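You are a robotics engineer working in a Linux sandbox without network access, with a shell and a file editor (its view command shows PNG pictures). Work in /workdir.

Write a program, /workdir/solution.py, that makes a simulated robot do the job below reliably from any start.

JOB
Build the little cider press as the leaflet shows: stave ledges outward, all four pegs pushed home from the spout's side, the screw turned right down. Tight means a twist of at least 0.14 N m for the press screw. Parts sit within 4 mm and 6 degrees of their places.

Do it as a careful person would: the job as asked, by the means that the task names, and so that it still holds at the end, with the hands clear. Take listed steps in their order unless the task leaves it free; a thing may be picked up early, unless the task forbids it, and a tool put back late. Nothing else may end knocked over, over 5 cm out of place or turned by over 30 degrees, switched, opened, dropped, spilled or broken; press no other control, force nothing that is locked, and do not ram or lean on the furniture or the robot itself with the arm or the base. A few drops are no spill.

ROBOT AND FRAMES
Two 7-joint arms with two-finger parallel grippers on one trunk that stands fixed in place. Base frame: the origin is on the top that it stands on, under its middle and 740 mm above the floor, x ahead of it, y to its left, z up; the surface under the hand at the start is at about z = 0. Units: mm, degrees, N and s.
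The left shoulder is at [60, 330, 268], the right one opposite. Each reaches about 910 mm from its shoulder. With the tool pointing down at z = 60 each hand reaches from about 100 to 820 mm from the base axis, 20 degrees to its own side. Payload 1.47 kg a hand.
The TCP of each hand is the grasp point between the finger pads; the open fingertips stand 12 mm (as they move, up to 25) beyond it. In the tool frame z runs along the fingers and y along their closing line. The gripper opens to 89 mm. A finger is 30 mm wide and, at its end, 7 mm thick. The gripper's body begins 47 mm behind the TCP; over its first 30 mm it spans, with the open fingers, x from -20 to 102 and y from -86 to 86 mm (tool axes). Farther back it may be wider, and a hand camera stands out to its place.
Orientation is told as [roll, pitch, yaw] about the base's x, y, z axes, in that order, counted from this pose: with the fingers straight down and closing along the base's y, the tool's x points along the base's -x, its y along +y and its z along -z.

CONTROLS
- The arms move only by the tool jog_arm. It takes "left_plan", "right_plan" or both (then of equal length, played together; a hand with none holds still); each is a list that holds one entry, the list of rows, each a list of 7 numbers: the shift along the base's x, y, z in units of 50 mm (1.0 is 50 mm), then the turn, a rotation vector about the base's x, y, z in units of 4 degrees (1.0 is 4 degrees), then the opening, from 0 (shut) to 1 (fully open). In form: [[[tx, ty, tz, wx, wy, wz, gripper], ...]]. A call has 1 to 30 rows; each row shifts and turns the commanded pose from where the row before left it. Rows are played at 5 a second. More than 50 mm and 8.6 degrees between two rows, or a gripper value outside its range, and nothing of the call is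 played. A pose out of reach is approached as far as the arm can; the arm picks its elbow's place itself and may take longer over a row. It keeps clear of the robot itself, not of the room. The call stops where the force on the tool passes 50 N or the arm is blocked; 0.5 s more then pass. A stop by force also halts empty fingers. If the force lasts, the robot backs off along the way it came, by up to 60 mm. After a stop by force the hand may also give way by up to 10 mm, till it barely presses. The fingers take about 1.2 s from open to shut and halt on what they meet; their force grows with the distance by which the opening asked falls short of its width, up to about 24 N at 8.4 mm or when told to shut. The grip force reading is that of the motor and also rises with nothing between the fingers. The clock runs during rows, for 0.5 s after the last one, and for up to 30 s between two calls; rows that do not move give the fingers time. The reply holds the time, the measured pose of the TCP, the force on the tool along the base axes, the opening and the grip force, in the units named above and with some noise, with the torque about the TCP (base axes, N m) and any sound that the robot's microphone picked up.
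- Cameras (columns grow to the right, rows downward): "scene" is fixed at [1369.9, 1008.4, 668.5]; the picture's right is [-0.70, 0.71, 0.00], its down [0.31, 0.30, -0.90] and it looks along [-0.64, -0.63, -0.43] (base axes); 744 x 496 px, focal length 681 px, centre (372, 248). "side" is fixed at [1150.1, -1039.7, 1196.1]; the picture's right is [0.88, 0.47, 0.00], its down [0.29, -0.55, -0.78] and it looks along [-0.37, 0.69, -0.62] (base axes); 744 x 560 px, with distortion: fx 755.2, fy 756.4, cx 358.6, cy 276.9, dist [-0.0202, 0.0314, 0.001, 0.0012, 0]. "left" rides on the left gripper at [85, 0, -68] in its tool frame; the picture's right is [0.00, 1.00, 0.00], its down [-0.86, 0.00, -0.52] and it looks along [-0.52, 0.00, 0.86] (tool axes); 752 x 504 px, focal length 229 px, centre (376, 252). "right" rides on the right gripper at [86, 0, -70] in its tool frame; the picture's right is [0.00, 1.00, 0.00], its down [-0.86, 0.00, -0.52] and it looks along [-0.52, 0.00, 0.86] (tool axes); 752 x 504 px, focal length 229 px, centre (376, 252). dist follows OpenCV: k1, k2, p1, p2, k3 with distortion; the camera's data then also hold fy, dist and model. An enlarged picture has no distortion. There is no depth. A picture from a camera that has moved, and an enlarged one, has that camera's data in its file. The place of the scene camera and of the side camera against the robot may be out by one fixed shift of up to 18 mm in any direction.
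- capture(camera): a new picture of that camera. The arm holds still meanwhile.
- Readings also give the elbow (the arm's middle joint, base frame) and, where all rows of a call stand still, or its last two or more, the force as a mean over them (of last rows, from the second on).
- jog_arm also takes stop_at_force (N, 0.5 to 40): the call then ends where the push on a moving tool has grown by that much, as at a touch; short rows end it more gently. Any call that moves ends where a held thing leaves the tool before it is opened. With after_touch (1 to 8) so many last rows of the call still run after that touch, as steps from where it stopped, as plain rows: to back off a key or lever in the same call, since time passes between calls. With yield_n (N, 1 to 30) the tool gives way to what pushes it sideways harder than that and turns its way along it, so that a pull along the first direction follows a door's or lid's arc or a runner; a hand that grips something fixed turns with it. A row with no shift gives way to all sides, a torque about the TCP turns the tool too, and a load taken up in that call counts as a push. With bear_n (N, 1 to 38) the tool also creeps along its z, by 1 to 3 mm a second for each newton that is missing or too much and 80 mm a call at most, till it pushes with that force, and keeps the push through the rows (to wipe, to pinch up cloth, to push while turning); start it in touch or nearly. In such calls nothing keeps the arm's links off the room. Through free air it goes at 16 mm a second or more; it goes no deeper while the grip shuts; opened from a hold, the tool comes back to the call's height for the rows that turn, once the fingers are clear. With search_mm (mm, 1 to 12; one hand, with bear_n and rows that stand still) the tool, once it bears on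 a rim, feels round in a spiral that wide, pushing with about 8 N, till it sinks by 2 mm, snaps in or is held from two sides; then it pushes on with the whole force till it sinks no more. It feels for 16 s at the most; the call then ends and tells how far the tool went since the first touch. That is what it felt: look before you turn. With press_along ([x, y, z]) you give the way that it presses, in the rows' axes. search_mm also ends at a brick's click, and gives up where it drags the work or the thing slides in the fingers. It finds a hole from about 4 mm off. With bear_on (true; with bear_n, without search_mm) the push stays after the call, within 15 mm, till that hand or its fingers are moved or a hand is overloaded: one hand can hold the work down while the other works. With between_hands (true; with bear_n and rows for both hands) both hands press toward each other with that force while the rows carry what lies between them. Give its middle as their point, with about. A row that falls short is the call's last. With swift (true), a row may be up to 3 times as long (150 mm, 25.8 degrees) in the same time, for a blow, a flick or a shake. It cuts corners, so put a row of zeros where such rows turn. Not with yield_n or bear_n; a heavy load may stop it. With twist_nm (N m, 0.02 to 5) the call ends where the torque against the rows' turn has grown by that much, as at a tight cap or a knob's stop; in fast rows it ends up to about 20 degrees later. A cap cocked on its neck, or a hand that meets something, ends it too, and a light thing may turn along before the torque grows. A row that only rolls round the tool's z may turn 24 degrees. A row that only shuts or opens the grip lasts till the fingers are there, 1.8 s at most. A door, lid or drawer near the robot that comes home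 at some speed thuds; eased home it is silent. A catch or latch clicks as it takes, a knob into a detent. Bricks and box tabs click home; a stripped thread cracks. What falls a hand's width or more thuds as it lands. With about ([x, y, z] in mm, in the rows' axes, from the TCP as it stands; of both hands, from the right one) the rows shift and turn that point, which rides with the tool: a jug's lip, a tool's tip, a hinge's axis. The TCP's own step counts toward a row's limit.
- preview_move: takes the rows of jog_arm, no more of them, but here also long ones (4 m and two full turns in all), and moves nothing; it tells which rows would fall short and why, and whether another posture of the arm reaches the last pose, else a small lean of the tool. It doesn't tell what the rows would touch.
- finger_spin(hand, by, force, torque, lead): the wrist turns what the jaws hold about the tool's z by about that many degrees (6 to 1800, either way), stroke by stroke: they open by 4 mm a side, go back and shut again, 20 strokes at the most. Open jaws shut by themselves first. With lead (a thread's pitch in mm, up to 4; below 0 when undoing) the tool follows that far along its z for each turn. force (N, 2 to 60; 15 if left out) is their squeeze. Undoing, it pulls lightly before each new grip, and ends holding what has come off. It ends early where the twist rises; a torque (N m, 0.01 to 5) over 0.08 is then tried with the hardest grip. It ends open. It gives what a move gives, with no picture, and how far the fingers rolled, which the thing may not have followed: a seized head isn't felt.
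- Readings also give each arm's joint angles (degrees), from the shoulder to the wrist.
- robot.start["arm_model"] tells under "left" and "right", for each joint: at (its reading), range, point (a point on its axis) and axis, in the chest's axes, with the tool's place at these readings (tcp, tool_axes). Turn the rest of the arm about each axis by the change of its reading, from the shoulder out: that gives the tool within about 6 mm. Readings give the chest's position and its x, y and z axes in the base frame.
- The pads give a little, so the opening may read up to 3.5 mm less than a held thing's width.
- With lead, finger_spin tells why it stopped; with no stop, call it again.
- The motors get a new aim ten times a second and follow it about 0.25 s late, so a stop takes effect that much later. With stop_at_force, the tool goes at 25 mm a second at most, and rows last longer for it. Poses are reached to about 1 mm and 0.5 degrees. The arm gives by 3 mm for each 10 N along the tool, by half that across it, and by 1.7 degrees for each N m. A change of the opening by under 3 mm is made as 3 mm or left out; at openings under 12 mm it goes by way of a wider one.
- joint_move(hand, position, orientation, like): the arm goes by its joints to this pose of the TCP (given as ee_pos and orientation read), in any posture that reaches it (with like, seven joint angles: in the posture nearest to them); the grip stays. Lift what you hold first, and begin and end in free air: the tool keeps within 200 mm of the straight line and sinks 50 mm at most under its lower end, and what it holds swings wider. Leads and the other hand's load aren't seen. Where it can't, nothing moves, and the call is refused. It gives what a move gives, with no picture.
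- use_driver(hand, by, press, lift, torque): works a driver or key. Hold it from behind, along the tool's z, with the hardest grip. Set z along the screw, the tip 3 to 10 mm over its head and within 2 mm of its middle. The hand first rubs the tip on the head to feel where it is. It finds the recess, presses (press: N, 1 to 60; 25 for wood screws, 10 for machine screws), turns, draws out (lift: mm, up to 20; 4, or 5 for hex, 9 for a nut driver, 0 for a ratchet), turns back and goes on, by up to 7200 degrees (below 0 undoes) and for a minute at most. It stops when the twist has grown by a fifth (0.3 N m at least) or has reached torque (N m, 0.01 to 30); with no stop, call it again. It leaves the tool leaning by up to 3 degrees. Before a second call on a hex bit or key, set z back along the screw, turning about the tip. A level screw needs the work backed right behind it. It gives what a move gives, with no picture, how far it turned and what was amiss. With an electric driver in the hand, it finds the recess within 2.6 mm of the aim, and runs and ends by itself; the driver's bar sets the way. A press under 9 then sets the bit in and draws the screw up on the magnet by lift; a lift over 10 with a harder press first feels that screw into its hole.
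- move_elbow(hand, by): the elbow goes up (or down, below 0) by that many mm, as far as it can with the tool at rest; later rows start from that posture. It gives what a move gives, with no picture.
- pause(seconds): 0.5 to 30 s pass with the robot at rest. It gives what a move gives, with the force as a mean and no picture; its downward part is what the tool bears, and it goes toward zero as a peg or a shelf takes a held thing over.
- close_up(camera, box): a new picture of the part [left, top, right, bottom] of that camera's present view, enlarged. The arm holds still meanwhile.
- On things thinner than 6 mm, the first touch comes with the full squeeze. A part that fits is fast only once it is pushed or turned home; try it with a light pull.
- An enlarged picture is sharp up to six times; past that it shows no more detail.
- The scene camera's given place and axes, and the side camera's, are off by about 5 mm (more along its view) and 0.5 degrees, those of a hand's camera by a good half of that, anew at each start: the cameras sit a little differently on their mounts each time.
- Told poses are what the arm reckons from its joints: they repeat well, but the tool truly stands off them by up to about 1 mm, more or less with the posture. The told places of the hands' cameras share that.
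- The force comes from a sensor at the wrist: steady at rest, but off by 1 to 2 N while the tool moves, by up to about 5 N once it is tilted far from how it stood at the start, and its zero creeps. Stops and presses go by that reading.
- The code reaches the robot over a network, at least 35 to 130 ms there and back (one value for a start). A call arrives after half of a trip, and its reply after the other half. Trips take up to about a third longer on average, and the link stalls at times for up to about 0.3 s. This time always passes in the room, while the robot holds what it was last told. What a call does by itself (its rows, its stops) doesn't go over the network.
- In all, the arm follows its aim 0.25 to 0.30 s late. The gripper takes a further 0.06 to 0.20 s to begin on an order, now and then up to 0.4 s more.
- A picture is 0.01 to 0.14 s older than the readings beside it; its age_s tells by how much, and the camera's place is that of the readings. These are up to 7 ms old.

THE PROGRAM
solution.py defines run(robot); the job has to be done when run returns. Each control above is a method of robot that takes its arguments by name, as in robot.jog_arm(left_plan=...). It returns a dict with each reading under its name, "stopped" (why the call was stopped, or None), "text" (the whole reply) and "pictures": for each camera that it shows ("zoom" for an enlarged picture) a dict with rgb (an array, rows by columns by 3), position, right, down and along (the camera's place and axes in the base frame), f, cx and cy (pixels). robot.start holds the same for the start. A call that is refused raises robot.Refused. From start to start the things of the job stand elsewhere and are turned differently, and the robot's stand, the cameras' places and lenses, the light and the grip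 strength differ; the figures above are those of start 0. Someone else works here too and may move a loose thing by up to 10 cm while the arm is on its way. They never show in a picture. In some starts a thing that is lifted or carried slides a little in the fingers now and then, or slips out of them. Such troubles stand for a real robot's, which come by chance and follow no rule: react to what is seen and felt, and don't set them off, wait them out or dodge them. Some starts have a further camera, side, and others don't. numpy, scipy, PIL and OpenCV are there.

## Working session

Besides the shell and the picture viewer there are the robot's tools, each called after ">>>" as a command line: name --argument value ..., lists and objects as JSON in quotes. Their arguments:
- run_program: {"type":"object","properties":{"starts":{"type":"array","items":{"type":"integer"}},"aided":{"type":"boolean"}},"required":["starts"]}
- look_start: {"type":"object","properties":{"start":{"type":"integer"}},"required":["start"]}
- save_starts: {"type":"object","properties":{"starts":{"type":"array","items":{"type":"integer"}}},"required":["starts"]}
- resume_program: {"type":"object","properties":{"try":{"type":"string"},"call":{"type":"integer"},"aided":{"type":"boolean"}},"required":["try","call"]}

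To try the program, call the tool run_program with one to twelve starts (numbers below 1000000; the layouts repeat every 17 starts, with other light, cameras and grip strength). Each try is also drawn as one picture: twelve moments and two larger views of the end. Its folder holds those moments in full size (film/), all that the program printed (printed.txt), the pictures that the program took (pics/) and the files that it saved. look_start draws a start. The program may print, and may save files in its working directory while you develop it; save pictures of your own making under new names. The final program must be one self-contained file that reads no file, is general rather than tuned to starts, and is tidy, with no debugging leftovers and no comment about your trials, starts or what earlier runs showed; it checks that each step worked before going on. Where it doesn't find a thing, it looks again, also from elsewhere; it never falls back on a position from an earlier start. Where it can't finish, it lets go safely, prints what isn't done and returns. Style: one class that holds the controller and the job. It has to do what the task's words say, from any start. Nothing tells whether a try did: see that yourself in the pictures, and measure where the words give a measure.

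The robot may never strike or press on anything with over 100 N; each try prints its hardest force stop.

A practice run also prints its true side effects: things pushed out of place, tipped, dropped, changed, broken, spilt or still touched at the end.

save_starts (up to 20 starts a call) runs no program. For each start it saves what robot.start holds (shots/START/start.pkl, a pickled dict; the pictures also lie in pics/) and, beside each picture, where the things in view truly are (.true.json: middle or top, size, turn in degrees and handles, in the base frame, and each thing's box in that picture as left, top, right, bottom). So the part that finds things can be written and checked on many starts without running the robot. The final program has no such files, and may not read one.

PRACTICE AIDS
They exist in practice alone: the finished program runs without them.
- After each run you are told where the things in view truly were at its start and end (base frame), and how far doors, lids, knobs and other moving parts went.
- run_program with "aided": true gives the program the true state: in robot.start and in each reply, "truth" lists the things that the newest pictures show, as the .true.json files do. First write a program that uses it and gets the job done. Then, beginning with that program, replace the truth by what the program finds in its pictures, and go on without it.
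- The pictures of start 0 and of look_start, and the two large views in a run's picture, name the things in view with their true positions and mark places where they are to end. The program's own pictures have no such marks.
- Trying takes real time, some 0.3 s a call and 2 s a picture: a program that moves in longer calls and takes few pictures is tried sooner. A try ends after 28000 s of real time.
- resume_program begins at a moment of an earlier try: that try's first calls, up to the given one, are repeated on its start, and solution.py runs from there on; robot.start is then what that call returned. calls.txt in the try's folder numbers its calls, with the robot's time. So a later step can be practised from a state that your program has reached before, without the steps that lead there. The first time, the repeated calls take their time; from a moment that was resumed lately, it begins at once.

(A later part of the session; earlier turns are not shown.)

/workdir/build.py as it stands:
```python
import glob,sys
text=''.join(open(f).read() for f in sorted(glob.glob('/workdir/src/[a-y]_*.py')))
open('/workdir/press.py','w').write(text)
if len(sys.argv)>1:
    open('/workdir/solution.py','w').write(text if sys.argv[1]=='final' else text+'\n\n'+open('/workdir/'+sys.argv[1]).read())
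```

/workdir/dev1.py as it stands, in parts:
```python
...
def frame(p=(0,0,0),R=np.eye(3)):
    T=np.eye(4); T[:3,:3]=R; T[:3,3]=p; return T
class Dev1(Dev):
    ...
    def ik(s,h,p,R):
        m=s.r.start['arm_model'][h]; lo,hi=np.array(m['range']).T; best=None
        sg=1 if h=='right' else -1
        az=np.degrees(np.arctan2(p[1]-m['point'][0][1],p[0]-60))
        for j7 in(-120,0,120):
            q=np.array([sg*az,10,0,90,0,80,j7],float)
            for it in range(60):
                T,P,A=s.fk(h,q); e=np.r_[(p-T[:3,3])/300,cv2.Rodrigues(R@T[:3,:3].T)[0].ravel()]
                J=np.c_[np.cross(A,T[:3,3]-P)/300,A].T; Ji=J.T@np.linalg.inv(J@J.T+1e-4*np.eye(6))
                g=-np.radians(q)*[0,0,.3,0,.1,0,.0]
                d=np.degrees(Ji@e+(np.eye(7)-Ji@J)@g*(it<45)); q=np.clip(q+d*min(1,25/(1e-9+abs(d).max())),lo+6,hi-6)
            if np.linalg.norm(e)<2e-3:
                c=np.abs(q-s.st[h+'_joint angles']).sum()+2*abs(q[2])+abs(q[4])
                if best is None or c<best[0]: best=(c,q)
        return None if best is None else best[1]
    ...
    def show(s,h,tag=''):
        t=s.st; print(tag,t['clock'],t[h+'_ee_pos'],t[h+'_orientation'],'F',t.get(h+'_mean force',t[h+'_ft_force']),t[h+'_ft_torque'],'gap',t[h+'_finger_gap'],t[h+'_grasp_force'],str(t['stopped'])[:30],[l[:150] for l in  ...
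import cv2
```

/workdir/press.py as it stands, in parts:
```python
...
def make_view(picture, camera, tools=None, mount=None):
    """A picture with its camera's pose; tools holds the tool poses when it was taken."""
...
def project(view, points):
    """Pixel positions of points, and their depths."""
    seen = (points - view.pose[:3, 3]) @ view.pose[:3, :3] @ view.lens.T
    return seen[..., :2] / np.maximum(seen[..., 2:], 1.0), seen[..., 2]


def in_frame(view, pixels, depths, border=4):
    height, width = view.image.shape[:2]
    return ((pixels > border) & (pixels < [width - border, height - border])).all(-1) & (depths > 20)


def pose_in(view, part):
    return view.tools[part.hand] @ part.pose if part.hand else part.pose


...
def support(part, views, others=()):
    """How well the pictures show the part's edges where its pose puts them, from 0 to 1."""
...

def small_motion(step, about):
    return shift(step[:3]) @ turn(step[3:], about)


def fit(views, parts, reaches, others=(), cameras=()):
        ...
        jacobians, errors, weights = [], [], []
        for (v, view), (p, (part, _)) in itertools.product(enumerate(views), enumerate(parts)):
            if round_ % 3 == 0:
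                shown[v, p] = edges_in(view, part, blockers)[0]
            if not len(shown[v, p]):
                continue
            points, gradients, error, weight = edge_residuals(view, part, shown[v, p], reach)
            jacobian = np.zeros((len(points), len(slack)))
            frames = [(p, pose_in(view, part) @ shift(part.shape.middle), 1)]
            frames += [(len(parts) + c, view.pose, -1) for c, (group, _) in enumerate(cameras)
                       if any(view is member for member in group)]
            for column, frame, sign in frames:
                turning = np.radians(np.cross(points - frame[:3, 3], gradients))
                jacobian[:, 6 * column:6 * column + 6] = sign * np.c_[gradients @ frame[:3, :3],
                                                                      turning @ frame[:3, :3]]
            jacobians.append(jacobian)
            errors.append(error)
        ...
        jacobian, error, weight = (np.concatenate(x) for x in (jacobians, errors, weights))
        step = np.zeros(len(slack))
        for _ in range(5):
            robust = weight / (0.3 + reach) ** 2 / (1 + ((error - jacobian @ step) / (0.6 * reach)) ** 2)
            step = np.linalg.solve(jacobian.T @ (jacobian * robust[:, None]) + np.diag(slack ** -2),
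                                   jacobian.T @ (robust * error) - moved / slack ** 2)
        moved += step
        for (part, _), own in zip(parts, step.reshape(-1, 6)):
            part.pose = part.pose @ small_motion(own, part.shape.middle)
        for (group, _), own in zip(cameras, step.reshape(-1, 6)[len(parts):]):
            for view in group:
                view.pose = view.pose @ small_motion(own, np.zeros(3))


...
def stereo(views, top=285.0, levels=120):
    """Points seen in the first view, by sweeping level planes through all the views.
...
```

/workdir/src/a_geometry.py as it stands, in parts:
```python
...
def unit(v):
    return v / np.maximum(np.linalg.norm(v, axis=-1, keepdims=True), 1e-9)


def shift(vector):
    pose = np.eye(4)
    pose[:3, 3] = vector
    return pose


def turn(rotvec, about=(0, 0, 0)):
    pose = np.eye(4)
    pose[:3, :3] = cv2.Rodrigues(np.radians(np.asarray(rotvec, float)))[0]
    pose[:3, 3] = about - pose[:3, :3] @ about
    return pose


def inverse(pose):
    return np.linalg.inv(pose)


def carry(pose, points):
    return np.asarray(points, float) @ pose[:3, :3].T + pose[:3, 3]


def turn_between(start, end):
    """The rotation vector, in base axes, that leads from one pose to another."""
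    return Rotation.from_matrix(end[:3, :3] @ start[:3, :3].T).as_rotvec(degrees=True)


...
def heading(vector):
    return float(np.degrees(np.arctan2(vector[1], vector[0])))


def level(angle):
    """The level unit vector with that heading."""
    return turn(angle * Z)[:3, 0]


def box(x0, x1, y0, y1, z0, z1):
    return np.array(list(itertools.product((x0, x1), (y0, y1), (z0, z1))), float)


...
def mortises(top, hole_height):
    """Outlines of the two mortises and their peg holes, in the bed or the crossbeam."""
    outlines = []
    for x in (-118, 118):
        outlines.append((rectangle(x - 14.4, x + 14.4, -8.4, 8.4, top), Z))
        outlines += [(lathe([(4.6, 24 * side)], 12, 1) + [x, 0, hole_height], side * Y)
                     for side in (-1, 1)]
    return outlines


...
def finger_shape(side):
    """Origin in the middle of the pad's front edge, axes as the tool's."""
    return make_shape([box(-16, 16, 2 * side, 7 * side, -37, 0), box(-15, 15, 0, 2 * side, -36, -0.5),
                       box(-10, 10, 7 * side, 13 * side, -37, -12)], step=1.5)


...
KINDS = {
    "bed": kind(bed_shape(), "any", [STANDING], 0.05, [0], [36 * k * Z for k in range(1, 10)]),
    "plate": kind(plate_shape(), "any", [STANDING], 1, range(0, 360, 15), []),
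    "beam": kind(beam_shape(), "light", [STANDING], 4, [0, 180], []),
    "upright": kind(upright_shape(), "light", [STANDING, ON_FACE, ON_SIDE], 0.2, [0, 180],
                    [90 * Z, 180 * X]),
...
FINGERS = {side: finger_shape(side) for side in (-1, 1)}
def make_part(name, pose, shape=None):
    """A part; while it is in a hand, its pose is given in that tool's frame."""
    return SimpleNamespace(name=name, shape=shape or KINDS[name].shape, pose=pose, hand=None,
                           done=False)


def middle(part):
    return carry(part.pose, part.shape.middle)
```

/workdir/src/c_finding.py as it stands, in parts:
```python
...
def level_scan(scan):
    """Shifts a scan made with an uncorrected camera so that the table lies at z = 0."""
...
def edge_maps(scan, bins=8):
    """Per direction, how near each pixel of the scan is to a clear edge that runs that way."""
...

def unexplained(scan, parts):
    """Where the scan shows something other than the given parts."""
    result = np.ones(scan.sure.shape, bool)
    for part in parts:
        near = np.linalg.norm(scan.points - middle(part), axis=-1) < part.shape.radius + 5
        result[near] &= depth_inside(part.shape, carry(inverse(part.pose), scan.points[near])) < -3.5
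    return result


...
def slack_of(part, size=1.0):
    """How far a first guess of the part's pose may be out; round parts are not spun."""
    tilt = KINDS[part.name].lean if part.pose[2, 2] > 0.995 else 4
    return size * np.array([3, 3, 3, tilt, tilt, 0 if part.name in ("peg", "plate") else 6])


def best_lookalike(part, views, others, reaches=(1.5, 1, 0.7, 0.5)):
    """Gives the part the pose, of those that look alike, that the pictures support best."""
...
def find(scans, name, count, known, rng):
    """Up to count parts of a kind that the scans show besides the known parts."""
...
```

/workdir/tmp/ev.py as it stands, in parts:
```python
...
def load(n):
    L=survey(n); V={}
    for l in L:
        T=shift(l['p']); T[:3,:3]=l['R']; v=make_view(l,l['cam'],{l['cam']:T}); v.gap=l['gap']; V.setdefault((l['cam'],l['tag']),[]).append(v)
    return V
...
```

View /workdir/tmp/m1.png

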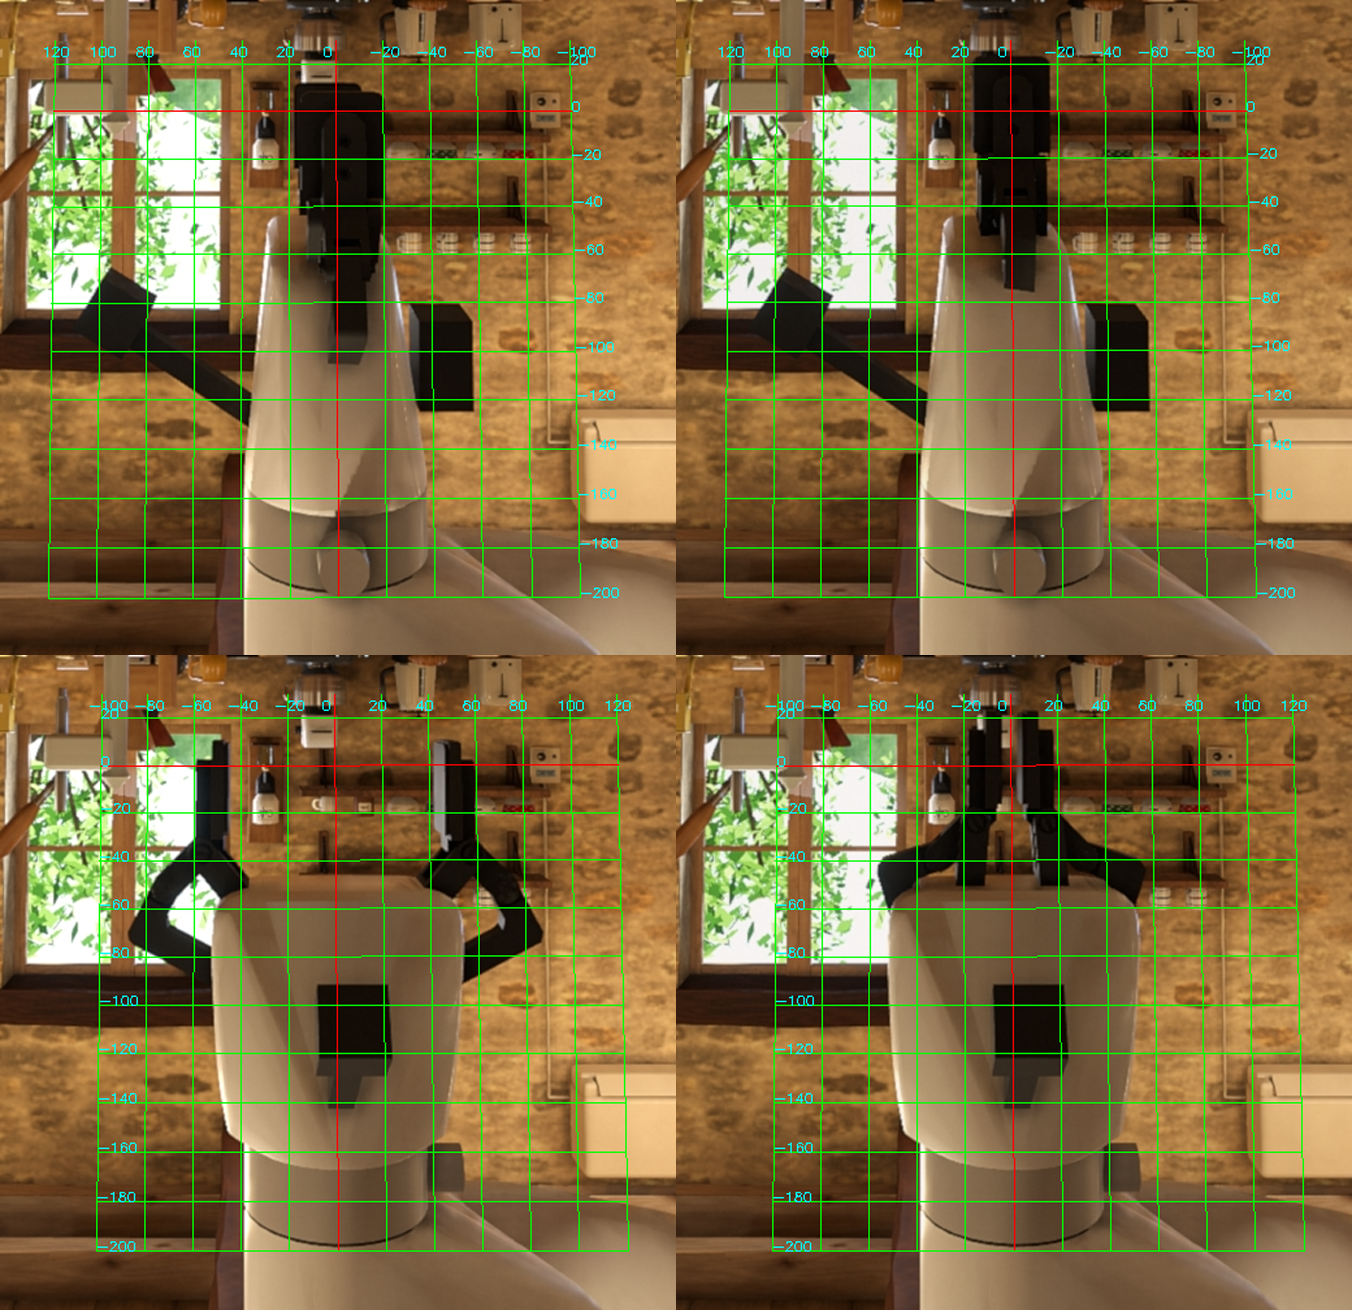

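```bash
cd /workdir; cat > src/d_arm.py <<'E'


# ------------------------------------------------------------------- arms and grippers

DOWN = np.diag([-1.0, 1, -1, 1])
FULL_GAP = 89.0
BODY_BOXES = [[-27, -53, -80, 27, 53, -47], [-40, -55, -230, 40, 55, -80],
              [-60, -17, -125, -30, 17, -79], [35, -17, -135, 111, 17, -65]]
FINGER_BOXES = np.array([[-15, 0, -37, 15, 7.2, -1], [-10, 0, -37, 10, 13.2, -13], [-15, 0, -52, 15, 16, -37],
                         [-11, 0, -85, 11, 34, -47], [-11, 0, -85, 11, 52, -60]])
LINK_RADIUS = 55


def pose_of(reading, hand):
    pose = shift(reading[hand + "_ee_pos"])
    pose[:3, :3] = Rotation.from_euler("xyz", reading[hand + "_orientation"], degrees=True).as_matrix()
    return pose @ DOWN


def pointing_down(position, yaw, pitch=0):
    return shift(position) @ turn(yaw * Z) @ turn(pitch * Y) @ DOWN


def between(start, end, share):
    """The pose that far along the straight way from one pose to another."""
    pose = turn(share * turn_between(start, end), start[:3, 3]) @ start
    return shift(share * (end[:3, 3] - start[:3, 3])) @ pose


def make_arm(start, hand):
    """An arm's joints and state: its commanded pose (aim) and gap, and its camera's mount."""
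    model, tool = start["arm_model"][hand], pose_of(start, hand)
    chest, home = shift(start["chest position"]), shift(model["tcp"])
    chest[:3, :3], home[:3, :3] = np.transpose(start["chest axes"]), np.transpose(model["tool_axes"])
    limits = np.transpose(model["range"]) + [[9], [-9]]
    limits[0, 3] = 36
    return SimpleNamespace(hand=hand, zero=np.array(model["at"]), limits=limits, home=chest @ home,
                           points=carry(chest, model["point"]), axes=unit(model["axis"] @ chest[:3, :3].T),
                           aim=tool, gap=FULL_GAP, parked=False, mount=np.eye(4),
                           camera=inverse(tool) @ make_view(start["pictures"][hand], hand).told)


def joints_at(arm, angles):
    """The tool's pose, and a point on each joint's axis and that axis, at these angles."""
    pose, points, axes = np.eye(4), [], []
    for point, axis, change in zip(arm.points, arm.axes, angles - arm.zero):
        points.append(pose[:3, :3] @ point + pose[:3, 3])
        axes.append(pose[:3, :3] @ axis)
        pose = pose @ turn(change * axis, point)
    return pose @ arm.home, np.array(points), np.array(axes)


def solve_joints(arm, pose, angles):
    """Joint angles near the given ones that reach the pose with the elbow up, or None."""
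    for round_ in range(50):
        tool, points, axes = joints_at(arm, angles)
        error = np.r_[(pose[:3, 3] - tool[:3, 3]) / 300, cv2.Rodrigues(pose[:3, :3] @ tool[:3, :3].T)[0].ravel()]
        if round_ > 8 and np.linalg.norm(error) < 2e-3:
            return angles
        jacobian = np.c_[np.cross(axes, tool[:3, 3] - points) / 300, axes].T
        undo = jacobian.T @ np.linalg.inv(jacobian @ jacobian.T + 1e-4 * np.eye(6))
        comfort = (angles.clip(*(arm.limits + [[15], [-15]])) - angles) * 0.5 - angles * [0, 0, 0.3, 0, 0.05, 0, 0]
        step = np.degrees(undo @ error) + (np.eye(7) - undo @ jacobian) @ comfort * (round_ < 20)
        angles = np.clip(angles + step * min(1, 25 / (abs(step).max() + 1e-9)), *arm.limits)
    return None


def postures(arm, poses):
    """Joint angles for each of the poses, such that straight moves join them, or None."""
    wrists = np.array([carry(pose, -247 * Z) for pose in poses]) - arm.points[0]
    if np.linalg.norm(wrists, axis=1).max() > 725:
        return None
    azimuth = heading(wrists[0])
    roll = (heading(poses[0][:3, 0] - poses[0][:3, 2] * poses[0][2, 0]) - azimuth + 180) % 360 - 180
    for extra in (0, -120, 120):
        angles = np.array([azimuth * arm.axes[0, 2], 10, 0, 90, 0, 80, (extra - roll + 180) % 360 - 180])
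        found = []
        for pose in poses:
            angles = solve_joints(arm, pose, angles)
            if angles is None or abs(angles[2]) > 60 or (found and abs(angles - found[-1]).max() > 70):
                break
            found.append(angles)
        else:
            return found
    return None


def fingertip(gap):
    """How far the fingertips stand beyond the TCP."""
    return np.sqrt(55 ** 2 - (gap / 2 - 9) ** 2) - 29.9


def gripper_boxes(gap):
    """Rows of (lower corner, upper corner) in the tool frame, for the side where y is positive."""
    return np.r_[FINGER_BOXES + np.tile([0, gap / 2, fingertip(gap)], 2), BODY_BOXES]


def lowest_point(tool, gap):
    """The height of the gripper's lowest corner."""
    boxes, up = gripper_boxes(gap), tool[2, :3] * [1, -np.sign(tool[2, 1]), 1]
    return tool[2, 3] + np.minimum(boxes[:, :3] * up, boxes[:, 3:] * up).sum(1).min()


def gripper_clearance(tool, gap, points, rank=0, enough=40.0):
    """The distance from the gripper to the nearest point, or to the nearest but rank."""
    own = (points - tool[:3, 3]) @ tool[:3, :3]
    own[:, 1] = abs(own[:, 1])
    own = own[(abs(own - [25, 0, -102]) < np.array([86, 97, 128]) + enough).all(1)]
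    if len(own) <= rank:
        return enough
    boxes = gripper_boxes(gap)[:, None]
    beyond = np.maximum(boxes[..., :3] - own, own - boxes[..., 3:])
    distances = (np.linalg.norm(beyond.clip(0), axis=2) + beyond.max(2).clip(None, 0)).min(0)
    return min(np.partition(distances, rank)[rank], enough)


def link_clearance(arm, angles, tree):
    """The distance from the arm's links to the table and to the points in the tree."""
    tool, points, _ = joints_at(arm, angles)
    corners = np.array([points[2], points[3], points[4], carry(tool, -247 * Z), carry(tool, -190 * Z)])
    samples = np.linspace(corners[:-1], corners[1:], 6).reshape(-1, 3)
    return min(tree.query(samples, distance_upper_bound=120)[0].min(), samples[:, 2].min()) - LINK_RADIUS


def rows_through(start, poses, gap, step, sweep=8.0):
    """Rows for jog_arm that lead through the poses, at most step mm and sweep degrees each."""
    rows = []
    for end in poses:
        way, angle = end[:3, 3] - start[:3, 3], turn_between(start, end)
        count = int(np.ceil(max(np.linalg.norm(way) / step, np.linalg.norm(angle) / sweep, 0.5)))
        rows += [np.r_[way / 50 / count, angle / 4 / count, gap / FULL_GAP].tolist()] * count
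        start = end
    return rows


# ------------------------------------------------------------------------------- grips

def grips_at(point, closing, width, tilts, depths, cost=0.0):
    """Grips on a point of a part, from above its top and tilted about the closing line.

    tilts maps angles to their costs; a depth is how far the fingertips pass the point, and the
    first is the best. A grip's pose is the tool's, in the part's frame.
    """
    grips = []
    for side, (tilt, tilt_cost), depth in itertools.product((1, -1), tilts.items(), depths):
        for towards in {tilt, -tilt}:
            z = turn(towards * closing)[:3, :3] @ -Z
            pose = shift(point + (depth - fingertip(width)) * z)
            pose[:3, :3] = np.transpose([np.cross(side * closing, z), side * closing, z])
            grips.append(SimpleNamespace(pose=pose, width=width,
                                         cost=cost + tilt_cost + 0.4 * abs(depth - depths[0])))
    return grips


def round_grips(point, width, tilts, depths, cost=0.0):
    return [grip for angle in range(0, 180, 15)
            for grip in grips_at(point, level(angle), width, tilts, depths, cost)]


GRIPS = {
    "stave": grips_at(76 * Z, X, 11, {0: 0}, [10])
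    + grips_at(62 * Z, X, 11, {45: 8, 60: 8, 75: 8, 90: 9}, [10, 6, 2])
    + grips_at(62 * Z, Y, 27, {60: 8, 75: 7, 90: 8}, [4, 2, 0, -2, -4]),
    "hoop": [grip for y in (-77, 77) for grip in grips_at(y * Y + 8 * Z, X, 7.6, {0: 0, 20: 3}, [6, 3, 0])],
    "plate": round_grips(88 * Z, 30, {0: 0, 30: 4}, [14])
    + round_grips(70 * Z, 30, {45: 6, 60: 7, 90: 8}, [12, 6]),
    "upright": [grip for closing, width in ((Y, 30), (X, 36)) for grip in
                grips_at(162 * Z, closing, width, {0: 0}, [6], 0.2 * (width - 30))
                + grips_at(150 * Z, closing, width, {30: 3, 45: 4, 60: 5}, [8, 4, 0])
                + grips_at(120 * Z, closing, width, {60: 6, 75: 6, 90: 6}, [12, 8, 4], 1)
                + grips_at(101 * Z, closing, width, {90: 5}, [12, 8, 4])],
    "beam": [grip for x in (0, -12, 12) for grip in
             grips_at(x * X + 15 * Z, Y, 48, {0: 0, 20: 3}, [9, 4], 0.3 * abs(x))],
    "screw": grips_at(-11 * Z, Y, 24, {0: 0, 45: 6, 60: 7}, [9, 5]),
    "peg": grips_at(-9 * Z, Y, 16, {90: 0, 100: 0.5, 105: 0.7, 110: 1, 120: 3}, [6, 4, 2, 0]),
}
E
python - <<'E'
import re
f='/workdir/src/b_vision.py'; s=open(f).read()
s=s.replace('''def small_motion(step, about):
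    return shift(step[:3]) @ turn(step[3:], about)
''','''def small_motion(step):
    return shift(step[:3]) @ turn(step[3:])


def pivot(part):
    """The frame that a part's errors are told in: its middle, or the pads that hold it."""
    return shift(14 * Z) if part.hand else part.pose @ shift(part.shape.middle)
''')
s=s.replace('''frames = [(p, pose_in(view, part) @ shift(part.shape.middle), 1)]''','''frames = [(p, view.tools[part.hand] @ pivot(part) if part.hand else pivot(part), 1)]''')
s=s.replace('''part.pose = part.pose @ small_motion(own, part.shape.middle)''','''part.pose = pivot(part) @ small_motion(own) @ inverse(pivot(part)) @ part.pose''')
s=s.replace('''small_motion(own, np.zeros(3))''','''small_motion(own)''')
open(f,'w').write(s)
f='/workdir/src/a_geometry.py'; s=open(f).read()
s=s.replace('''[box(-16, 16, 2 * side, 7 * side, -37, 0), box(-15, 15, 0, 2 * side, -36, -0.5),
                       box(-10, 10, 7 * side, 13 * side, -37, -12)], step=1.5)''','''[box(-15, 15, 2.1 * side, 7.2 * side, -37, -1), box(-14.5, 14.5, 0, 2.1 * side, -36, -1.8),
                       box(-9.5, 9.5, 7.2 * side, 13.2 * side, -37, -13)], step=1.5)''')
open(f,'w').write(s)
E
./p build.py; cat > tmp/a.py <<'E'
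from tools import *
from press import *
import time
np.set_printoptions(precision=1,suppress=True,linewidth=200)
s=start(0)
for h in('left','right'):
    a=make_arm(s,h); print(a.camera[:3,3])
    for yaw in range(0,360,45):
        t=time.time(); q=postures(a,[pointing_down([480,200 if h=='left' else 120,z],yaw) for z in (250,145)]); print(h,yaw,None if q is None else q[1],round(time.time()-t,3))
print({k:len(v) for k,v in GRIPS.items()})
for g in GRIPS['peg'][:16:2]: print(g.pose[:3].ravel(),g.cost)
E
./p tmp/a.py
```

```text
[ 85.3  -0.2 -67.8]
left 0 [  17.3    0.6   -0.1  130.8    0.    48.6 -162.8] 0.022
left 45 [  17.     0.6    0.2  130.8    0.    48.6 -117.8] 0.013
left 90 [ 17.    0.6   0.2 130.8   0.   48.6 -72.8] 0.004
left 135 [ 17.1   0.6   0.1 130.8   0.   48.6 -27.8] 0.004
left 180 [ 17.3   0.6  -0.1 130.8   0.   48.6  17.2] 0.004
left 225 [ 17.4   0.6  -0.2 130.8   0.   48.6  62.2] 0.004
left 270 [ 17.1   0.6   0.1 130.8   0.   48.6 107.2] 0.013
left 315 [ 17.3   0.6  -0.1 130.8   0.   48.6 152.2] 0.013
[ 86.1   0.6 -70.2]
right 0 [  47.    32.5    0.    86.     0.    61.5 -133. ] 0.004
right 45 None 0.027
right 90 [ 47.   32.5   0.   86.    0.   61.5 137. ] 0.004
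right 135 [47.  32.5  0.  86.   0.  61.5 92. ] 0.004
right 180 [47.  32.5  0.  86.   0.  61.5 47. ] 0.004
right 225 [47.  32.5  0.  86.   0.  61.5  2. ] 0.004
right 270 [ 47.   32.5   0.   86.    0.   61.5 -43. ] 0.004
right 315 [ 47.   32.5   0.   86.    0.   61.5 -88. ] 0.004
{'stave': 110, 'hoop': 36, 'plate': 360, 'upright': 172, 'beam': 36, 'screw': 20, 'peg': 80}
[-0.   0.  -1.  19.1  0.   1.   0.  -0.   1.   0.  -0.  -9. ] 0.0
[-0.   0.  -1.  21.1  0.   1.   0.  -0.   1.   0.  -0.  -9. ] 0.8
[-0.   0.  -1.  23.1  0.   1.   0.  -0.   1.   0.  -0.  -9. ] 1.6
[-0.   0.  -1.  25.1  0.   1.   0.  -0.   1.   0.  -0.  -9. ] 2.4000000000000004
[  0.2   0.    1.  -18.8   0.    1.    0.   -0.   -1.    0.    0.2 -12.3] 0.5
[  0.2   0.    1.  -20.8   0.    1.    0.   -0.   -1.    0.    0.2 -12.7] 1.3
[  0.2   0.    1.  -22.7   0.    1.    0.   -0.   -1.    0.    0.2 -13. ] 2.1
[  0.2   0.    1.  -24.7   0.    1.    0.   -0.   -1.    0.    0.2 -13.4] 2.9000000000000004
```

```bash
cd /workdir; python - <<'E'
f='/workdir/src/d_arm.py'; s=open(f).read()
s=s.replace('''    azimuth = heading(wrists[0])
    roll = (heading(poses[0][:3, 0] - poses[0][:3, 2] * poses[0][2, 0]) - azimuth + 180) % 360 - 180
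    for extra in (0, -120, 120):
        angles = np.array([azimuth * arm.axes[0, 2], 10, 0, 90, 0, 80, (extra - roll + 180) % 360 - 180])
''','''    azimuth, sense = heading(wrists[0]), np.sign(arm.axes[0, 2])
    roll = heading(poses[0][:3, 0] - poses[0][:3, 2] * poses[0][2, 0]) - azimuth
    for extra in (0, -120, 120):
        angles = np.array([sense * azimuth, 10, 0, 90, 0, 80, (extra - sense * roll + 180) % 360 - 180])
''')
s=s.replace('''    limits[0, 3] = 36
''','''    limits[0, 3] = 36
    view = make_view(start["pictures"][hand], hand)
''')
s=s.replace('''camera=inverse(tool) @ make_view(start["pictures"][hand], hand).told)''','''camera=inverse(tool) @ view.told, lens=view.lens, size=np.array(view.image.shape[1::-1]))''')
open(f,'w').write(s)
f='/workdir/src/a_geometry.py'; s=open(f).read()
s=s.replace('''pose=pose, hand=None,
                           done=False)''','''pose=pose, hand=None,
                           seat=None)''')
open(f,'w').write(s)
E
cat > src/e_job.py <<'E'


# ----------------------------------------------------------------------------- the job

def make_seat(name, pose, entry, clear, host="bed", way=-Z, short=0, feel=(0 * X,)):
    """Where a part belongs, in the frame of its host, and how it gets there.

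    The part travels along way. It is clear of everything at the distance clear and enters at
    the distance entry; it is let go short of its place by short. feel lists sideways offsets,
    in the part's axes, to try where it does not enter.
    """
    return SimpleNamespace(name=name, pose=pose, entry=entry, clear=clear, host=host, way=way, short=short,
                           feel=feel)


def peg_seats(host, height):
    return [make_seat("peg", shift([x, -24, height]) @ turn(-90 * X) @ turn(90 * Z), 54, 70, host, Y, 18,
                      [0 * X, *(1.5 * level(a) for a in (0, 180, 90, 270))]) for x in (-118, 118)]


def round_about(radii):
    return [0 * X, *(r * level(a) for r in radii for a in (0, 180, 90, 270, 45, 225, 135, 315))]


STEPS = {
    "staves": [make_seat("stave", turn(36 * k * Z) @ shift([52, 0, 54]), 14, 106,
                         feel=[y * Y for y in (0, 0.6, -0.6, 1.2, -1.2, 1.8, -1.8)]) for k in range(10)],
    "hoop": [make_seat("hoop", shift(134 * Z), 16, 40, feel=round_about([2]))],
    "pressing plate": [make_seat("plate", shift(68 * Z), 82, 105, feel=round_about([2]))],
    "uprights": [make_seat("upright", shift([x, 0, 22]), 28, 70, feel=round_about([0.6, 1.2]))
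                 for x in (-118, 118)],
    "lower pegs": peg_seats("bed", 35),
    "crossbeam": [make_seat("beam", shift(196 * Z), 28, 50, feel=round_about([2]))],
    "upper pegs": peg_seats("beam", 15),
    "screw": [make_seat("screw", shift(95.5 * Z), 47, 70, "beam", feel=round_about([2]))],
}
COUNTS = {"plate": 1, "beam": 1, "upright": 2, "stave": 10, "hoop": 1, "screw": 1, "peg": 4}
PARKS = {"left": pointing_down([330, 520, 380], 200), "right": pointing_down([350, -480, 360], 150)}
LOOKOUTS = [("left", [480, 220, 450]), ("left", [560, 480, 450]), ("left", [320, 500, 450]),
            ("right", [520, -130, 430])]
HELD_SLACK = np.array([2, 0.3, 1, 0.4, 2.5, 0.4])
HOST_SLACK = np.array([2, 2, 0.7, 0.03, 0.03, 1.5])


class PressBuilder:
    """Drives the two arms and builds the press."""

    def __init__(self, robot):
        self.robot, self.reading = robot, robot.start
        self.arms = {hand: make_arm(robot.start, hand) for hand in PARKS}
        self.parts = []
        self.clutter, self.table = np.zeros((0, 3)), np.zeros((0, 3))
        self.rng = np.random.default_rng(0)

    # ---------------------------------------------------------------------- moving

    def tool(self, arm):
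        return pose_of(self.reading, arm.hand)

    def held(self, arm):
        return [part for part in self.parts if part.hand == arm.hand]

    def play(self, arm, rows, end, **options):
        """Plays rows that lead to the pose end; tells whether the tool got there unhindered."""
        for first in range(0, len(rows), 30):
            self.reading = self.robot.jog_arm(**{arm.hand + "_plan": [rows[first:first + 30]]}, **options)
            if self.reading["stopped"]:
                break
        return self.arrived(arm, end)

    def arrived(self, arm, end):
        tool = self.tool(arm)
        there = (not self.reading["stopped"] and np.linalg.norm(tool[:3, 3] - end[:3, 3]) < 5
                 and np.linalg.norm(turn_between(tool, end)) < 3)
        arm.aim, arm.parked = end if there else tool, False
        if arm.gap == 0 and self.held(arm) and self.reading[arm.hand + "_finger_gap"] < 3:
            raise RuntimeError(f"the {self.held(arm)[0].name} slipped out of the {arm.hand} hand")
        return there

    def jog(self, arm, *legs, **options):
        """Goes straight through legs, each (pose, mm a row), and settles there."""
        rows, at = [], arm.aim
        for pose, step in legs:
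            rows, at = rows + rows_through(at, [pose], arm.gap, step), pose
        return self.play(arm, rows + rows_through(at, [at, at], arm.gap, 1), at, **options)

    def move(self, arm, pose, step=45, **options):
        if not self.jog(arm, (pose, step), **options):
            raise RuntimeError(f"the {arm.hand} arm was held up on its way")

    def set_gap(self, arm, gap):
        arm.gap = min(gap, FULL_GAP)
        self.play(arm, rows_through(arm.aim, [arm.aim] * 3, arm.gap, 1), arm.aim)

    def obstacles(self, *skipped):
        """The known parts as points, and those with all else that was seen as a tree."""
        points = np.concatenate([np.zeros((0, 3))] + [
            carry(part.pose, part.shape.cloud[::2]) for part in self.parts
            if not part.hand and not any(part is other for other in skipped)])
        return points, cKDTree(np.r_[points, self.clutter], balanced_tree=False)

    def room(self, arm, tool, tree):
        """The distance from the gripper and what it holds to everything else."""
        gap = self.reading[arm.hand + "_finger_gap"]
        room = min(gripper_clearance(tool, gap, tree.data, 2), lowest_point(tool, gap))
        for part in self.held(arm):
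            points = carry(tool @ part.pose, part.shape.cloud[::12])
            room = min(room, points[:, 2].min(), tree.query(points, distance_upper_bound=40)[0].min())
        return room

    def within_reach(self, arm, pose, height):
        """The pose lifted to at least that height, and drawn in if the arm needs it."""
        inwards = -level(heading(pose[:3, 3] - arm.points[0]))
        for back in range(0, 121, 20):
            lifted = shift(max(height - pose[2, 3], 0) * Z + back * inwards) @ pose
            if postures(arm, [lifted]):
                return lifted
        return pose

    def travel(self, arm, *poses):
        """Goes over the obstacles to the first pose, in a posture that also reaches the others."""
        for other in self.arms.values():
            if other is not arm and not other.parked and poses[0] is not PARKS[arm.hand]:
                self.travel(other, PARKS[other.hand])
                other.parked = True
        tree, goal, routes = self.obstacles()[1], poses[0], []
        now = np.array(self.reading[arm.hand + "_joint angles"])
        for height in (0, 150, 200, 250, 300, 350, 400, 450):
            up, over = (self.within_reach(arm, pose, height) for pose in (arm.aim, goal))
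            first, last = solve_joints(arm, up, now), postures(arm, [over, *poses])
            if last is None:
                continue
            angles = np.linspace(now if first is None else first, last[0], 25)
            room = min(min(self.room(arm, joints_at(arm, a)[0], tree), link_clearance(arm, a, tree) + 10)
                       for a in angles)
            for end, top in ((arm.aim, up), (goal, over)):
                rooms = [self.room(arm, between(end, top, share), tree) for share in np.linspace(0, 1, 8)]
                if min(rooms) < min(rooms[0] - 2, 8):
                    room = min(room, *rooms)
            routes.append((room, up, over, last[0]))
            if room > 22:
                break
        room, up, over, angles = max(routes, key=lambda route: route[0], default=(0, None, None, None))
        if room < 4:
            raise RuntimeError(f"no free way for the {arm.hand} arm")
        if np.linalg.norm(up - arm.aim) > 1:
            self.move(arm, up)
        self.reading = self.robot.joint_move(
            hand=arm.hand, position=over[:3, 3].tolist(), like=angles.tolist(),
            orientation=Rotation.from_matrix((over @ DOWN)[:3, :3]).as_euler("xyz", degrees=True).tolist())
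        if not self.arrived(arm, over):
            raise RuntimeError(f"the {arm.hand} arm was held up on its way")
        self.move(arm, goal)

    # --------------------------------------------------------------------- looking

    def picture(self, arm, frame):
        """An enlarged picture of that part of the hand camera's view."""
        reply = self.robot.close_up(camera=arm.hand, box=[int(v) for v in frame])
        view = make_view(reply["pictures"]["zoom"], arm.hand, mount=arm.mount)
        view.tools = {arm.hand: view.told @ inverse(arm.camera)}
        return view

    def look(self, arm, points, border=10):
        """An enlarged picture that takes in the points with a border of some mm."""
        camera = SimpleNamespace(pose=self.tool(arm) @ arm.camera @ arm.mount, lens=arm.lens)
        pixels, depths = project(camera, points)
        spare = border * arm.lens[0, 0] / depths.clip(40)[:, None]
        low, high = (pixels - spare).min(0).clip(0, arm.size), (pixels + spare).max(0).clip(0, arm.size)
        size = arm.size * max(*(high - low) / arm.size, 1 / 6)
        corner = ((low + high - size) / 2).clip(0, arm.size - size)
        return self.picture(arm, np.r_[corner, corner + size].round())

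    def blockers(self, arm):
        """All that can hide something from the arm's camera: the parts and its own fingers."""
        gap = self.reading[arm.hand + "_finger_gap"]
        fingers = [make_part("finger", shift([0, side * gap / 2, fingertip(gap)]), shape)
                   for side, shape in FINGERS.items()]
        for finger in fingers:
            finger.hand = arm.hand
        return fingers + [part for part in self.parts if part.hand in (None, arm.hand)]

    def scan(self, arm, position):
        """Five pictures from above, taken in a cross, and the points that they show."""
        centre = pointing_down([0, 0, 0], 180, 12)
        centre = shift(position - carry(centre, arm.camera[:3, 3])) @ centre
        poses = [shift(30 * way) @ centre for way in (0 * X, X, Y, -X, -Y)]
        self.travel(arm, *poses)
        views = []
        for pose in poses:
            if views:
                self.move(arm, pose)
            views.append(self.picture(arm, (176, 16, 576, 284)))
        scan = stereo(views)
        scan.edges = edge_maps(scan)
        return scan

    def take_in(self, scans):
        """Notes the bare table and the things other than parts that the scans show."""
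        for scan in scans:
            self.clutter, self.table = (points[~in_frame(scan.view, *project(scan.view, points), 60)]
                                        for points in (self.clutter, self.table))
        for scan in scans:
            other = scan.sure & unexplained(scan, [part for part in self.parts if not part.hand], 6)
            points = scan.points[other & scan.edge & (scan.points[..., 2] > 6)]
            crowded = cKDTree(points).query_ball_point(points, 6, return_length=True) > 6
            self.clutter = np.r_[self.clutter, points[crowded]]
            self.table = np.r_[self.table, scan.points[other & (abs(scan.points[..., 2]) < 3)][::5]]

    def calibrate(self, arm, views, bed):
        """Finds how the hand camera sits on its mount, from views of the bed with the hand turned."""
        towards_arm = level(heading(arm.points[0] - bed.pose[:3, 3]))
        distance = np.linalg.norm((arm.points[0] - bed.pose[:3, 3])[:2])
        spot = bed.pose[:3, 3] + max(distance - 570, 0) * towards_arm + 270 * Z
        for yaw in heading(towards_arm) + np.array([-110, -55, 0, 55, 110]):
            self.travel(arm, pointing_down(spot, yaw))
            views = views + [self.look(arm, carry(bed.pose, bed.shape.points))]
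        trials = []
        for along, across in ((0, 0), (5, 0), (-5, 0), (0, 3), (0, -3)):
            trial = make_part("bed", bed.pose)
            for view in views:
                view.pose = view.told @ arm.mount @ shift([0, across, along])
            fit(views, [(trial, [5, 5, 0, 0, 0, 3])], (4, 3, 3, 2, 1.5, 1, 0.7, 0.5, 0.4, 0.3),
                cameras=[(views, [3, 3, 3, 0.4, 0.4, 0.4])])
            trials.append((support(trial, views), trial.pose, inverse(views[0].told) @ views[0].pose))
            if trials[-1][0] > 0.68:
                break
        arm.quality, bed.pose, arm.mount = max(trials, key=lambda trial: trial[0])
        for view in views:
            view.pose = view.told @ arm.mount

    def survey(self):
        """Finds the bed, calibrates both hand cameras on it and finds the loose parts."""
        for arm in self.arms.values():
            self.move(arm, shift(max(350 - arm.aim[2, 3], 0) * Z) @ arm.aim)
        for hand, position in LOOKOUTS:
            arm = self.arms[hand]
            first = self.scan(arm, position)
            lift = shift(level_scan(first) * Z)
            for view in first.views:
                view.pose = lift @ view.told
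            self.parts = find([first], "bed", 1, [], self.rng)
            if self.parts:
                break
        else:
            raise RuntimeError("the press bed was not found")
        bed = self.parts[0]
        bed.pose = shift(bed.pose[:3, 3] * [1, 1, 0]) @ turn(heading(bed.pose[:3, 0]) * Z)
        self.take_in([first])
        arm.mount = inverse(first.view.told) @ first.view.pose
        self.calibrate(arm, first.views, bed)
        scans, calibrated = [stereo(first.views)], [hand]
        scans[0].edges = first.edges
        for hand, spot in LOOKOUTS:
            if hand not in calibrated:
                self.calibrate(self.arms[hand], [], bed)
                calibrated.append(hand)
            if spot is not position:
                scans.append(self.scan(self.arms[hand], spot))
        for name, count in COUNTS.items():
            self.parts += find(scans, name, count, self.parts, self.rng)
        self.take_in(scans)

    # -------------------------------------------------------------------- planning

    def host_of(self, seat):
        return next(part for part in self.parts if part.name == seat.host)

    def seated(self, seat, back=0.0, twin=np.eye(4)):
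        """The pose of a part that is that far short of its seat."""
        frame = self.host_of(seat).pose if seat.host else np.eye(4)
        return frame @ shift(-back * seat.way) @ seat.pose @ twin

    def effort(self, arm, poses, gaps, points, tree):
        """What it costs to bring the gripper to the poses in turn; infinite where it cannot."""
        cost = 0.0
        for tool, gap in zip(poses, gaps):
            room = min(gripper_clearance(tool, gap, points), lowest_point(tool, gap))
            if room < 0.3:
                return np.inf
            cost = max(cost, 0.3 * (4 - room), 0.8 * (3 - gripper_clearance(tool, gap, self.clutter, 3)))
        angles = postures(arm, poses)
        if angles is None or min(link_clearance(arm, a, tree) for a in angles) < 5:
            return np.inf
        return cost + 0.1 * max(20 - np.min([angles - arm.limits[0], arm.limits[1] - angles]), 0)

    def pick_effort(self, arm, part, grip, points, tree):
        tool = part.pose @ grip.pose
        if lowest_point(tool, grip.width) < carry(part.pose, part.shape.cloud)[:, 2].min() + 1:
            return np.inf
        poses = [tool @ shift(-50 * Z), tool @ shift(-20 * Z), tool, shift(45 * Z) @ tool]
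        return self.effort(arm, poses, [grip.width + 14] * 3 + [grip.width], points, tree)

    def place_effort(self, arm, seat, twin, grip, points, tree):
        tools = [self.seated(seat, back, twin) @ grip.pose for back in (seat.clear, seat.entry, seat.short)]
        cost = self.effort(arm, tools + [tools[-1], tools[-1] @ shift(-50 * Z)],
                           [grip.width] * 3 + [grip.width + 8] * 2, points, tree)
        if np.isfinite(cost):
            eye, entry = carry(tools[1], arm.camera[:3, 3]), self.seated(seat, seat.entry - 3)[:3, 3]
            cost += 2 * (tree.query(np.linspace(entry, eye, 12)[2:])[0].min() < 4)
        return cost

    def plan(self, part, seats, arms):
        """The best arm, grip and seat for the part, or None; earlier seats and arms are preferred."""
        points, tree = self.obstacles(part)
        choices = [SimpleNamespace(cost=grip.cost + 0.5 * s + 3 * a, arm=arm, grip=grip, seat=seat, twin=twin)
                   for a, arm in enumerate(arms) for grip in GRIPS[part.name]
                   for s, seat in enumerate(seats) for twin in KINDS[part.name].twins]
        picks, best = {}, None
        for choice in sorted(choices, key=lambda choice: choice.cost):
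            limit = best.cost if best else np.inf
            if choice.cost >= limit:
                break
            key = choice.arm.hand, id(choice.grip)
            if key not in picks:
                picks[key] = self.pick_effort(choice.arm, part, choice.grip, points, tree)
            choice.cost += picks[key]
            if choice.cost < limit:
                choice.cost += self.place_effort(choice.arm, choice.seat, choice.twin, choice.grip, points, tree)
                best = choice if choice.cost < limit else best
        return best

    # -------------------------------------------------------------------- handling

    def inspect(self, arm, part, grip):
        """Measures a loose part from two places; ends facing it. Tells whether it is there."""
        tree, views = self.obstacles()[1], []
        front = part.pose @ grip.pose @ shift(-50 * Z)
        for offset in ([-75, 0, -25], [-40, 50, -25], [-40, -50, -25], [0, 60, 0], [0, -60, 0], [0, 0, -30]):
            aside = front @ shift(offset)
            if postures(arm, [aside, front]) and self.room(arm, aside, tree) > 15:
                break
        arm.gap = min(grip.width + 14, FULL_GAP)
        self.travel(arm, aside, front, part.pose @ grip.pose)
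        views.append(self.look(arm, carry(part.pose, part.shape.cloud)))
        self.move(arm, front)
        views.append(self.look(arm, carry(part.pose, part.shape.cloud)))
        fit(views, [(part, slack_of(part))], (3, 2, 1.5, 1, 0.7, 0.5, 0.4), self.blockers(arm))
        part.support = best_lookalike(part, views, self.blockers(arm), (1, 0.7, 0.5, 0.3))
        return part.support > 0.3

    def grasp(self, arm, part, grip):
        tool = part.pose @ grip.pose
        self.move(arm, tool @ shift(-45 * Z))
        self.move(arm, tool, 5, stop_at_force=5)
        self.set_gap(arm, 0)
        if not -4 < self.reading[arm.hand + "_finger_gap"] - grip.width < 1.5:
            raise RuntimeError(f"the fingers did not close on the {part.name}")
        part.pose, part.hand = inverse(grip.pose), arm.hand
        self.jog(arm, (shift(15 * Z) @ tool, 5), (shift(45 * Z) @ tool, 15))

    def steer(self, arm, part, wanted, tip):
        """The aim that puts the tip of the held part where the wanted pose has it."""
        return shift(carry(wanted, tip) - carry(self.tool(arm) @ part.pose, tip)) @ arm.aim

    def insert(self, arm, part, seat, twin):
        """Brings the held part into its seat, looking at both on the way."""
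        host = self.host_of(seat)
        place = lambda back: self.seated(seat, back, twin)
        self.travel(arm, *(place(back) @ inverse(part.pose) for back in (seat.clear, seat.short)))
        own = lambda: carry(self.tool(arm) @ part.pose, part.shape.cloud)
        views = [self.look(arm, np.r_[own(), carry(host.pose, host.shape.points)])]
        fit(views, [(part, HELD_SLACK), (host, HOST_SLACK)], (3, 2, 1.5, 1, 0.7, 0.5), self.blockers(arm))
        self.move(arm, place(seat.entry + 5) @ inverse(part.pose), 5, stop_at_force=4)
        views.append(self.look(arm, own(), 25))
        fit(views, [(part, HELD_SLACK), (host, HOST_SLACK)], (1, 0.7, 0.5, 0.4, 0.3), self.blockers(arm))
        way = host.pose[:3, :3] @ seat.way
        lead = carry(place(0), part.shape.cloud) @ way
        tip = part.shape.cloud[lead > lead.max() - 2].mean(0)
        for offset in seat.feel:
            self.jog(arm, (self.steer(arm, part, place(seat.entry + 3.5) @ shift(offset), tip), 2))
            aim = self.steer(arm, part, place(0) @ shift(offset), tip)
            self.jog(arm, *((shift(-back * way) @ aim, step) for back, step in (
                (seat.entry + 2, 2), (seat.entry - 4, 1), (seat.short + 3, 4), (seat.short - 3, 1))),
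                stop_at_force=4)
            self.missing = (carry(place(seat.short), tip) - carry(self.tool(arm) @ part.pose, tip)) @ way
            if self.missing < 3:
                return
            self.jog(arm, (self.steer(arm, part, place(seat.entry + 5), tip), 3))
        raise RuntimeError(f"the {part.name} did not go into its place")

    def release(self, arm, part):
        part.pose, part.hand = self.tool(arm) @ part.pose, None
        self.set_gap(arm, self.reading[arm.hand + "_finger_gap"] + 9)
        self.jog(arm, (arm.aim @ shift(-10 * Z), 5), (arm.aim @ shift(-50 * Z), 20))

    def bring(self, part, seats, arms):
        choice = self.plan(part, seats, arms)
        if not choice:
            raise RuntimeError(f"no grip for the {part.name}")
        if not self.inspect(choice.arm, part, choice.grip):
            raise RuntimeError(f"the {part.name} is not where it was")
        self.grasp(choice.arm, part, choice.grip)
        self.insert(choice.arm, part, choice.seat, choice.twin)
        self.release(choice.arm, part)
        part.seat = choice.seat

    def install(self, seats):
        name = seats[0].name
        while free := [seat for seat in seats if not any(part.seat is seat for part in self.parts)]:
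            loose = [part for part in self.parts if part.name == name and not part.seat]
            arms = sorted(self.arms.values(), key=lambda arm: arm.parked)
            part = max(loose, key=lambda part: np.linalg.norm(middle(part) - self.arms["left"].points[0]))
            towards = heading(self.arms["right"].points[0] - self.parts[0].pose[:3, 3])
            free.sort(key=lambda seat: (heading(self.seated(seat)[:3, 3] - self.parts[0].pose[:3, 3]) - towards + 90) % 360)
            self.bring(part, free, arms)


def run(robot):
    builder = PressBuilder(robot)
    builder.survey()
    for seats in STEPS.values():
        builder.install(seats)
E
python - <<'E'
f='/workdir/src/c_finding.py'; s=open(f).read()
s=s.replace("def unexplained(scan, parts):","def unexplained(scan, parts, margin=3.5):").replace("< part.shape.radius + 5","< part.shape.radius + 2 * margin").replace("scan.points[near])) < -3.5","scan.points[near])) < -margin")
open(f,'w').write(s)
E
cat > dev.py <<'E'
# ---- development harness (appended to the program)
import pickle, os, sys, traceback, time, json, copy
np.set_printoptions(precision=2,suppress=True,linewidth=200)
CFG=json.load(open('/workdir/cfg.json'))
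def eul(T): return np.round(T[:3,3],1).tolist(),np.round(Rotation.from_matrix(T[:3,:3]).as_euler('ZYX',degrees=True),1).tolist()
def dif(A,B):
    D=inverse(A)@B; return np.r_[D[:3,3],Rotation.from_matrix(D[:3,:3]).as_rotvec(degrees=True)].round(2)
class Counted:
    def __init__(s,r,n=0): s.r=r; s.n=n; s.start=r.start; s.Refused=r.Refused; s.log=open('log.txt','a'); s.tag=''
    def __getattr__(s,k):
        def f(**kw):
            s.n+=1
            try: out=getattr(s.r,k)(**kw)
            except s.Refused as e: print(s.n,k,'REFUSED',e,file=s.log,flush=True); raise
            h=kw.get('hand') or ('left' if 'left_plan' in kw else 'right')
            if 'clock' in out and h+'_ee_pos' in out:
                ex=[l[:170] for l in out['text'].split('\n') if not l.startswith(('left_','right_','clock','chest','left joints','right joints'))]
                print(s.n,k[:5],h[0],out['clock'],out[h+'_ee_pos'],out[h+'_orientation'],'F',out.get(h+'_mean force',out[h+'_ft_force']),'T',out[h+'_ft_torque'],'g',out[h+'_finger_gap'],ex or '',file=s.log,flush=True)
            return out
        return f
SEATS=[s for v in STEPS.values() for s in v]
def say(b,*a): print(b.robot.n,*a); print('#',*a,file=b.robot.log,flush=True)
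def save_state(b,tag):
    st={k:v for k,v in b.__dict__.items() if k not in('robot','parts','reading')}
    st['parts']=[{**p.__dict__,'shape':None,'seat':next((i for i,s in enumerate(SEATS) if s is p.seat),None)} for p in b.parts]
    st['reading']={k:v for k,v in b.reading.items() if k!='pictures'}; st['n']=b.robot.n
    pickle.dump(st,open(f'state{b.robot.n}.pkl','wb')); print('#state',b.robot.n,tag,file=b.robot.log,flush=True)
def load_state(cls,robot,path):
    st=pickle.load(open(path,'rb')); b=cls.__new__(cls); n=st.pop('n'); b.__dict__.update(st); b.robot=Counted(robot,n) if robot else None
    b.parts=[SimpleNamespace(**{**p,'shape':KINDS[p['name']].shape,'seat':None if p['seat'] is None else SEATS[p['seat']]}) for p in st['parts']]
    return b
_fit=fit; FITS=[]
def keep(b,views,parts,tag):
    """store views and the state for offline study"""
    V=[{**v.__dict__,'image':cv2.imencode('.png',v.raw)[1],'raw':None} for v in views]
    pickle.dump((V,parts),open(f'fit{b.robot.n:04d}_{tag}.pkl','wb'))
_mv=make_view
def make_view(picture,*a,**k):
    v=_mv(picture,*a,**k); v.raw=np.asarray(picture['rgb'],np.uint8); return v
def pack(p): return (p.name,p.pose.copy(),p.hand)
class Dev(PressBuilder):
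    pass
exec(open('/workdir/devrun.py').read())
E
cat > devrun.py <<'E'
B=None
def fit(views,parts,reaches,others=(),cameras=()):
    before=[p.pose.copy() for p,_ in parts]
    _fit(views,parts,reaches,others,cameras)
    who=sys._getframe(1).f_code.co_name
    if who in('insert','inspect','verify'):
        keep(B,views,([(p.name,a,p.hand,p.pose.copy()) for (p,_),a in zip(parts,before)],[pack(o) for o in others]),who)
        print('#  fit',who,*[f'{p.name} {dif(a,p.pose)} s{support(p,views,list(others)):.2f}' for (p,_),a in zip(parts,before)],file=B.robot.log,flush=True)
class Dev(PressBuilder):
    def plan(s,*a):
        t=time.time(); c=super().plan(*a)
        print('# plan',a[0].name,eul(a[0].pose),c and (c.arm.hand,round(c.cost,1),eul(c.grip.pose),[i for i,x in enumerate(SEATS) if x is c.seat]),round(time.time()-t,1),file=s.robot.log,flush=True); return c
    def bring(s,part,*a):
        save_state(s,part.name); n=s.robot.n; super().bring(part,*a); say(s,part.name,'calls',s.robot.n-n,'missing',round(s.missing,1))
def run(robot):
    global B
    t=time.time()
    if 'arm_model' in robot.start: B=Dev(Counted(robot))
    else: B=load_state(Dev,robot,CFG['state'])
    try:
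        if not B.parts:
            B.survey(); say(B,'survey',round(time.time()-t),[round(a.quality,2) for a in B.arms.values()],len(B.parts),len(B.clutter))
        for k,seats in STEPS.items():
            B.install(seats)
            if k==CFG.get('last'): break
    except Exception: traceback.print_exc(limit=-3,file=sys.stdout)
    print('real',round(time.time()-t),'clock',B.reading['clock'])
E
echo '{"last":"uprights"}' > cfg.json; ./p build.py dev.py; ./p -c "import solution"
```

```text
(no output)
```

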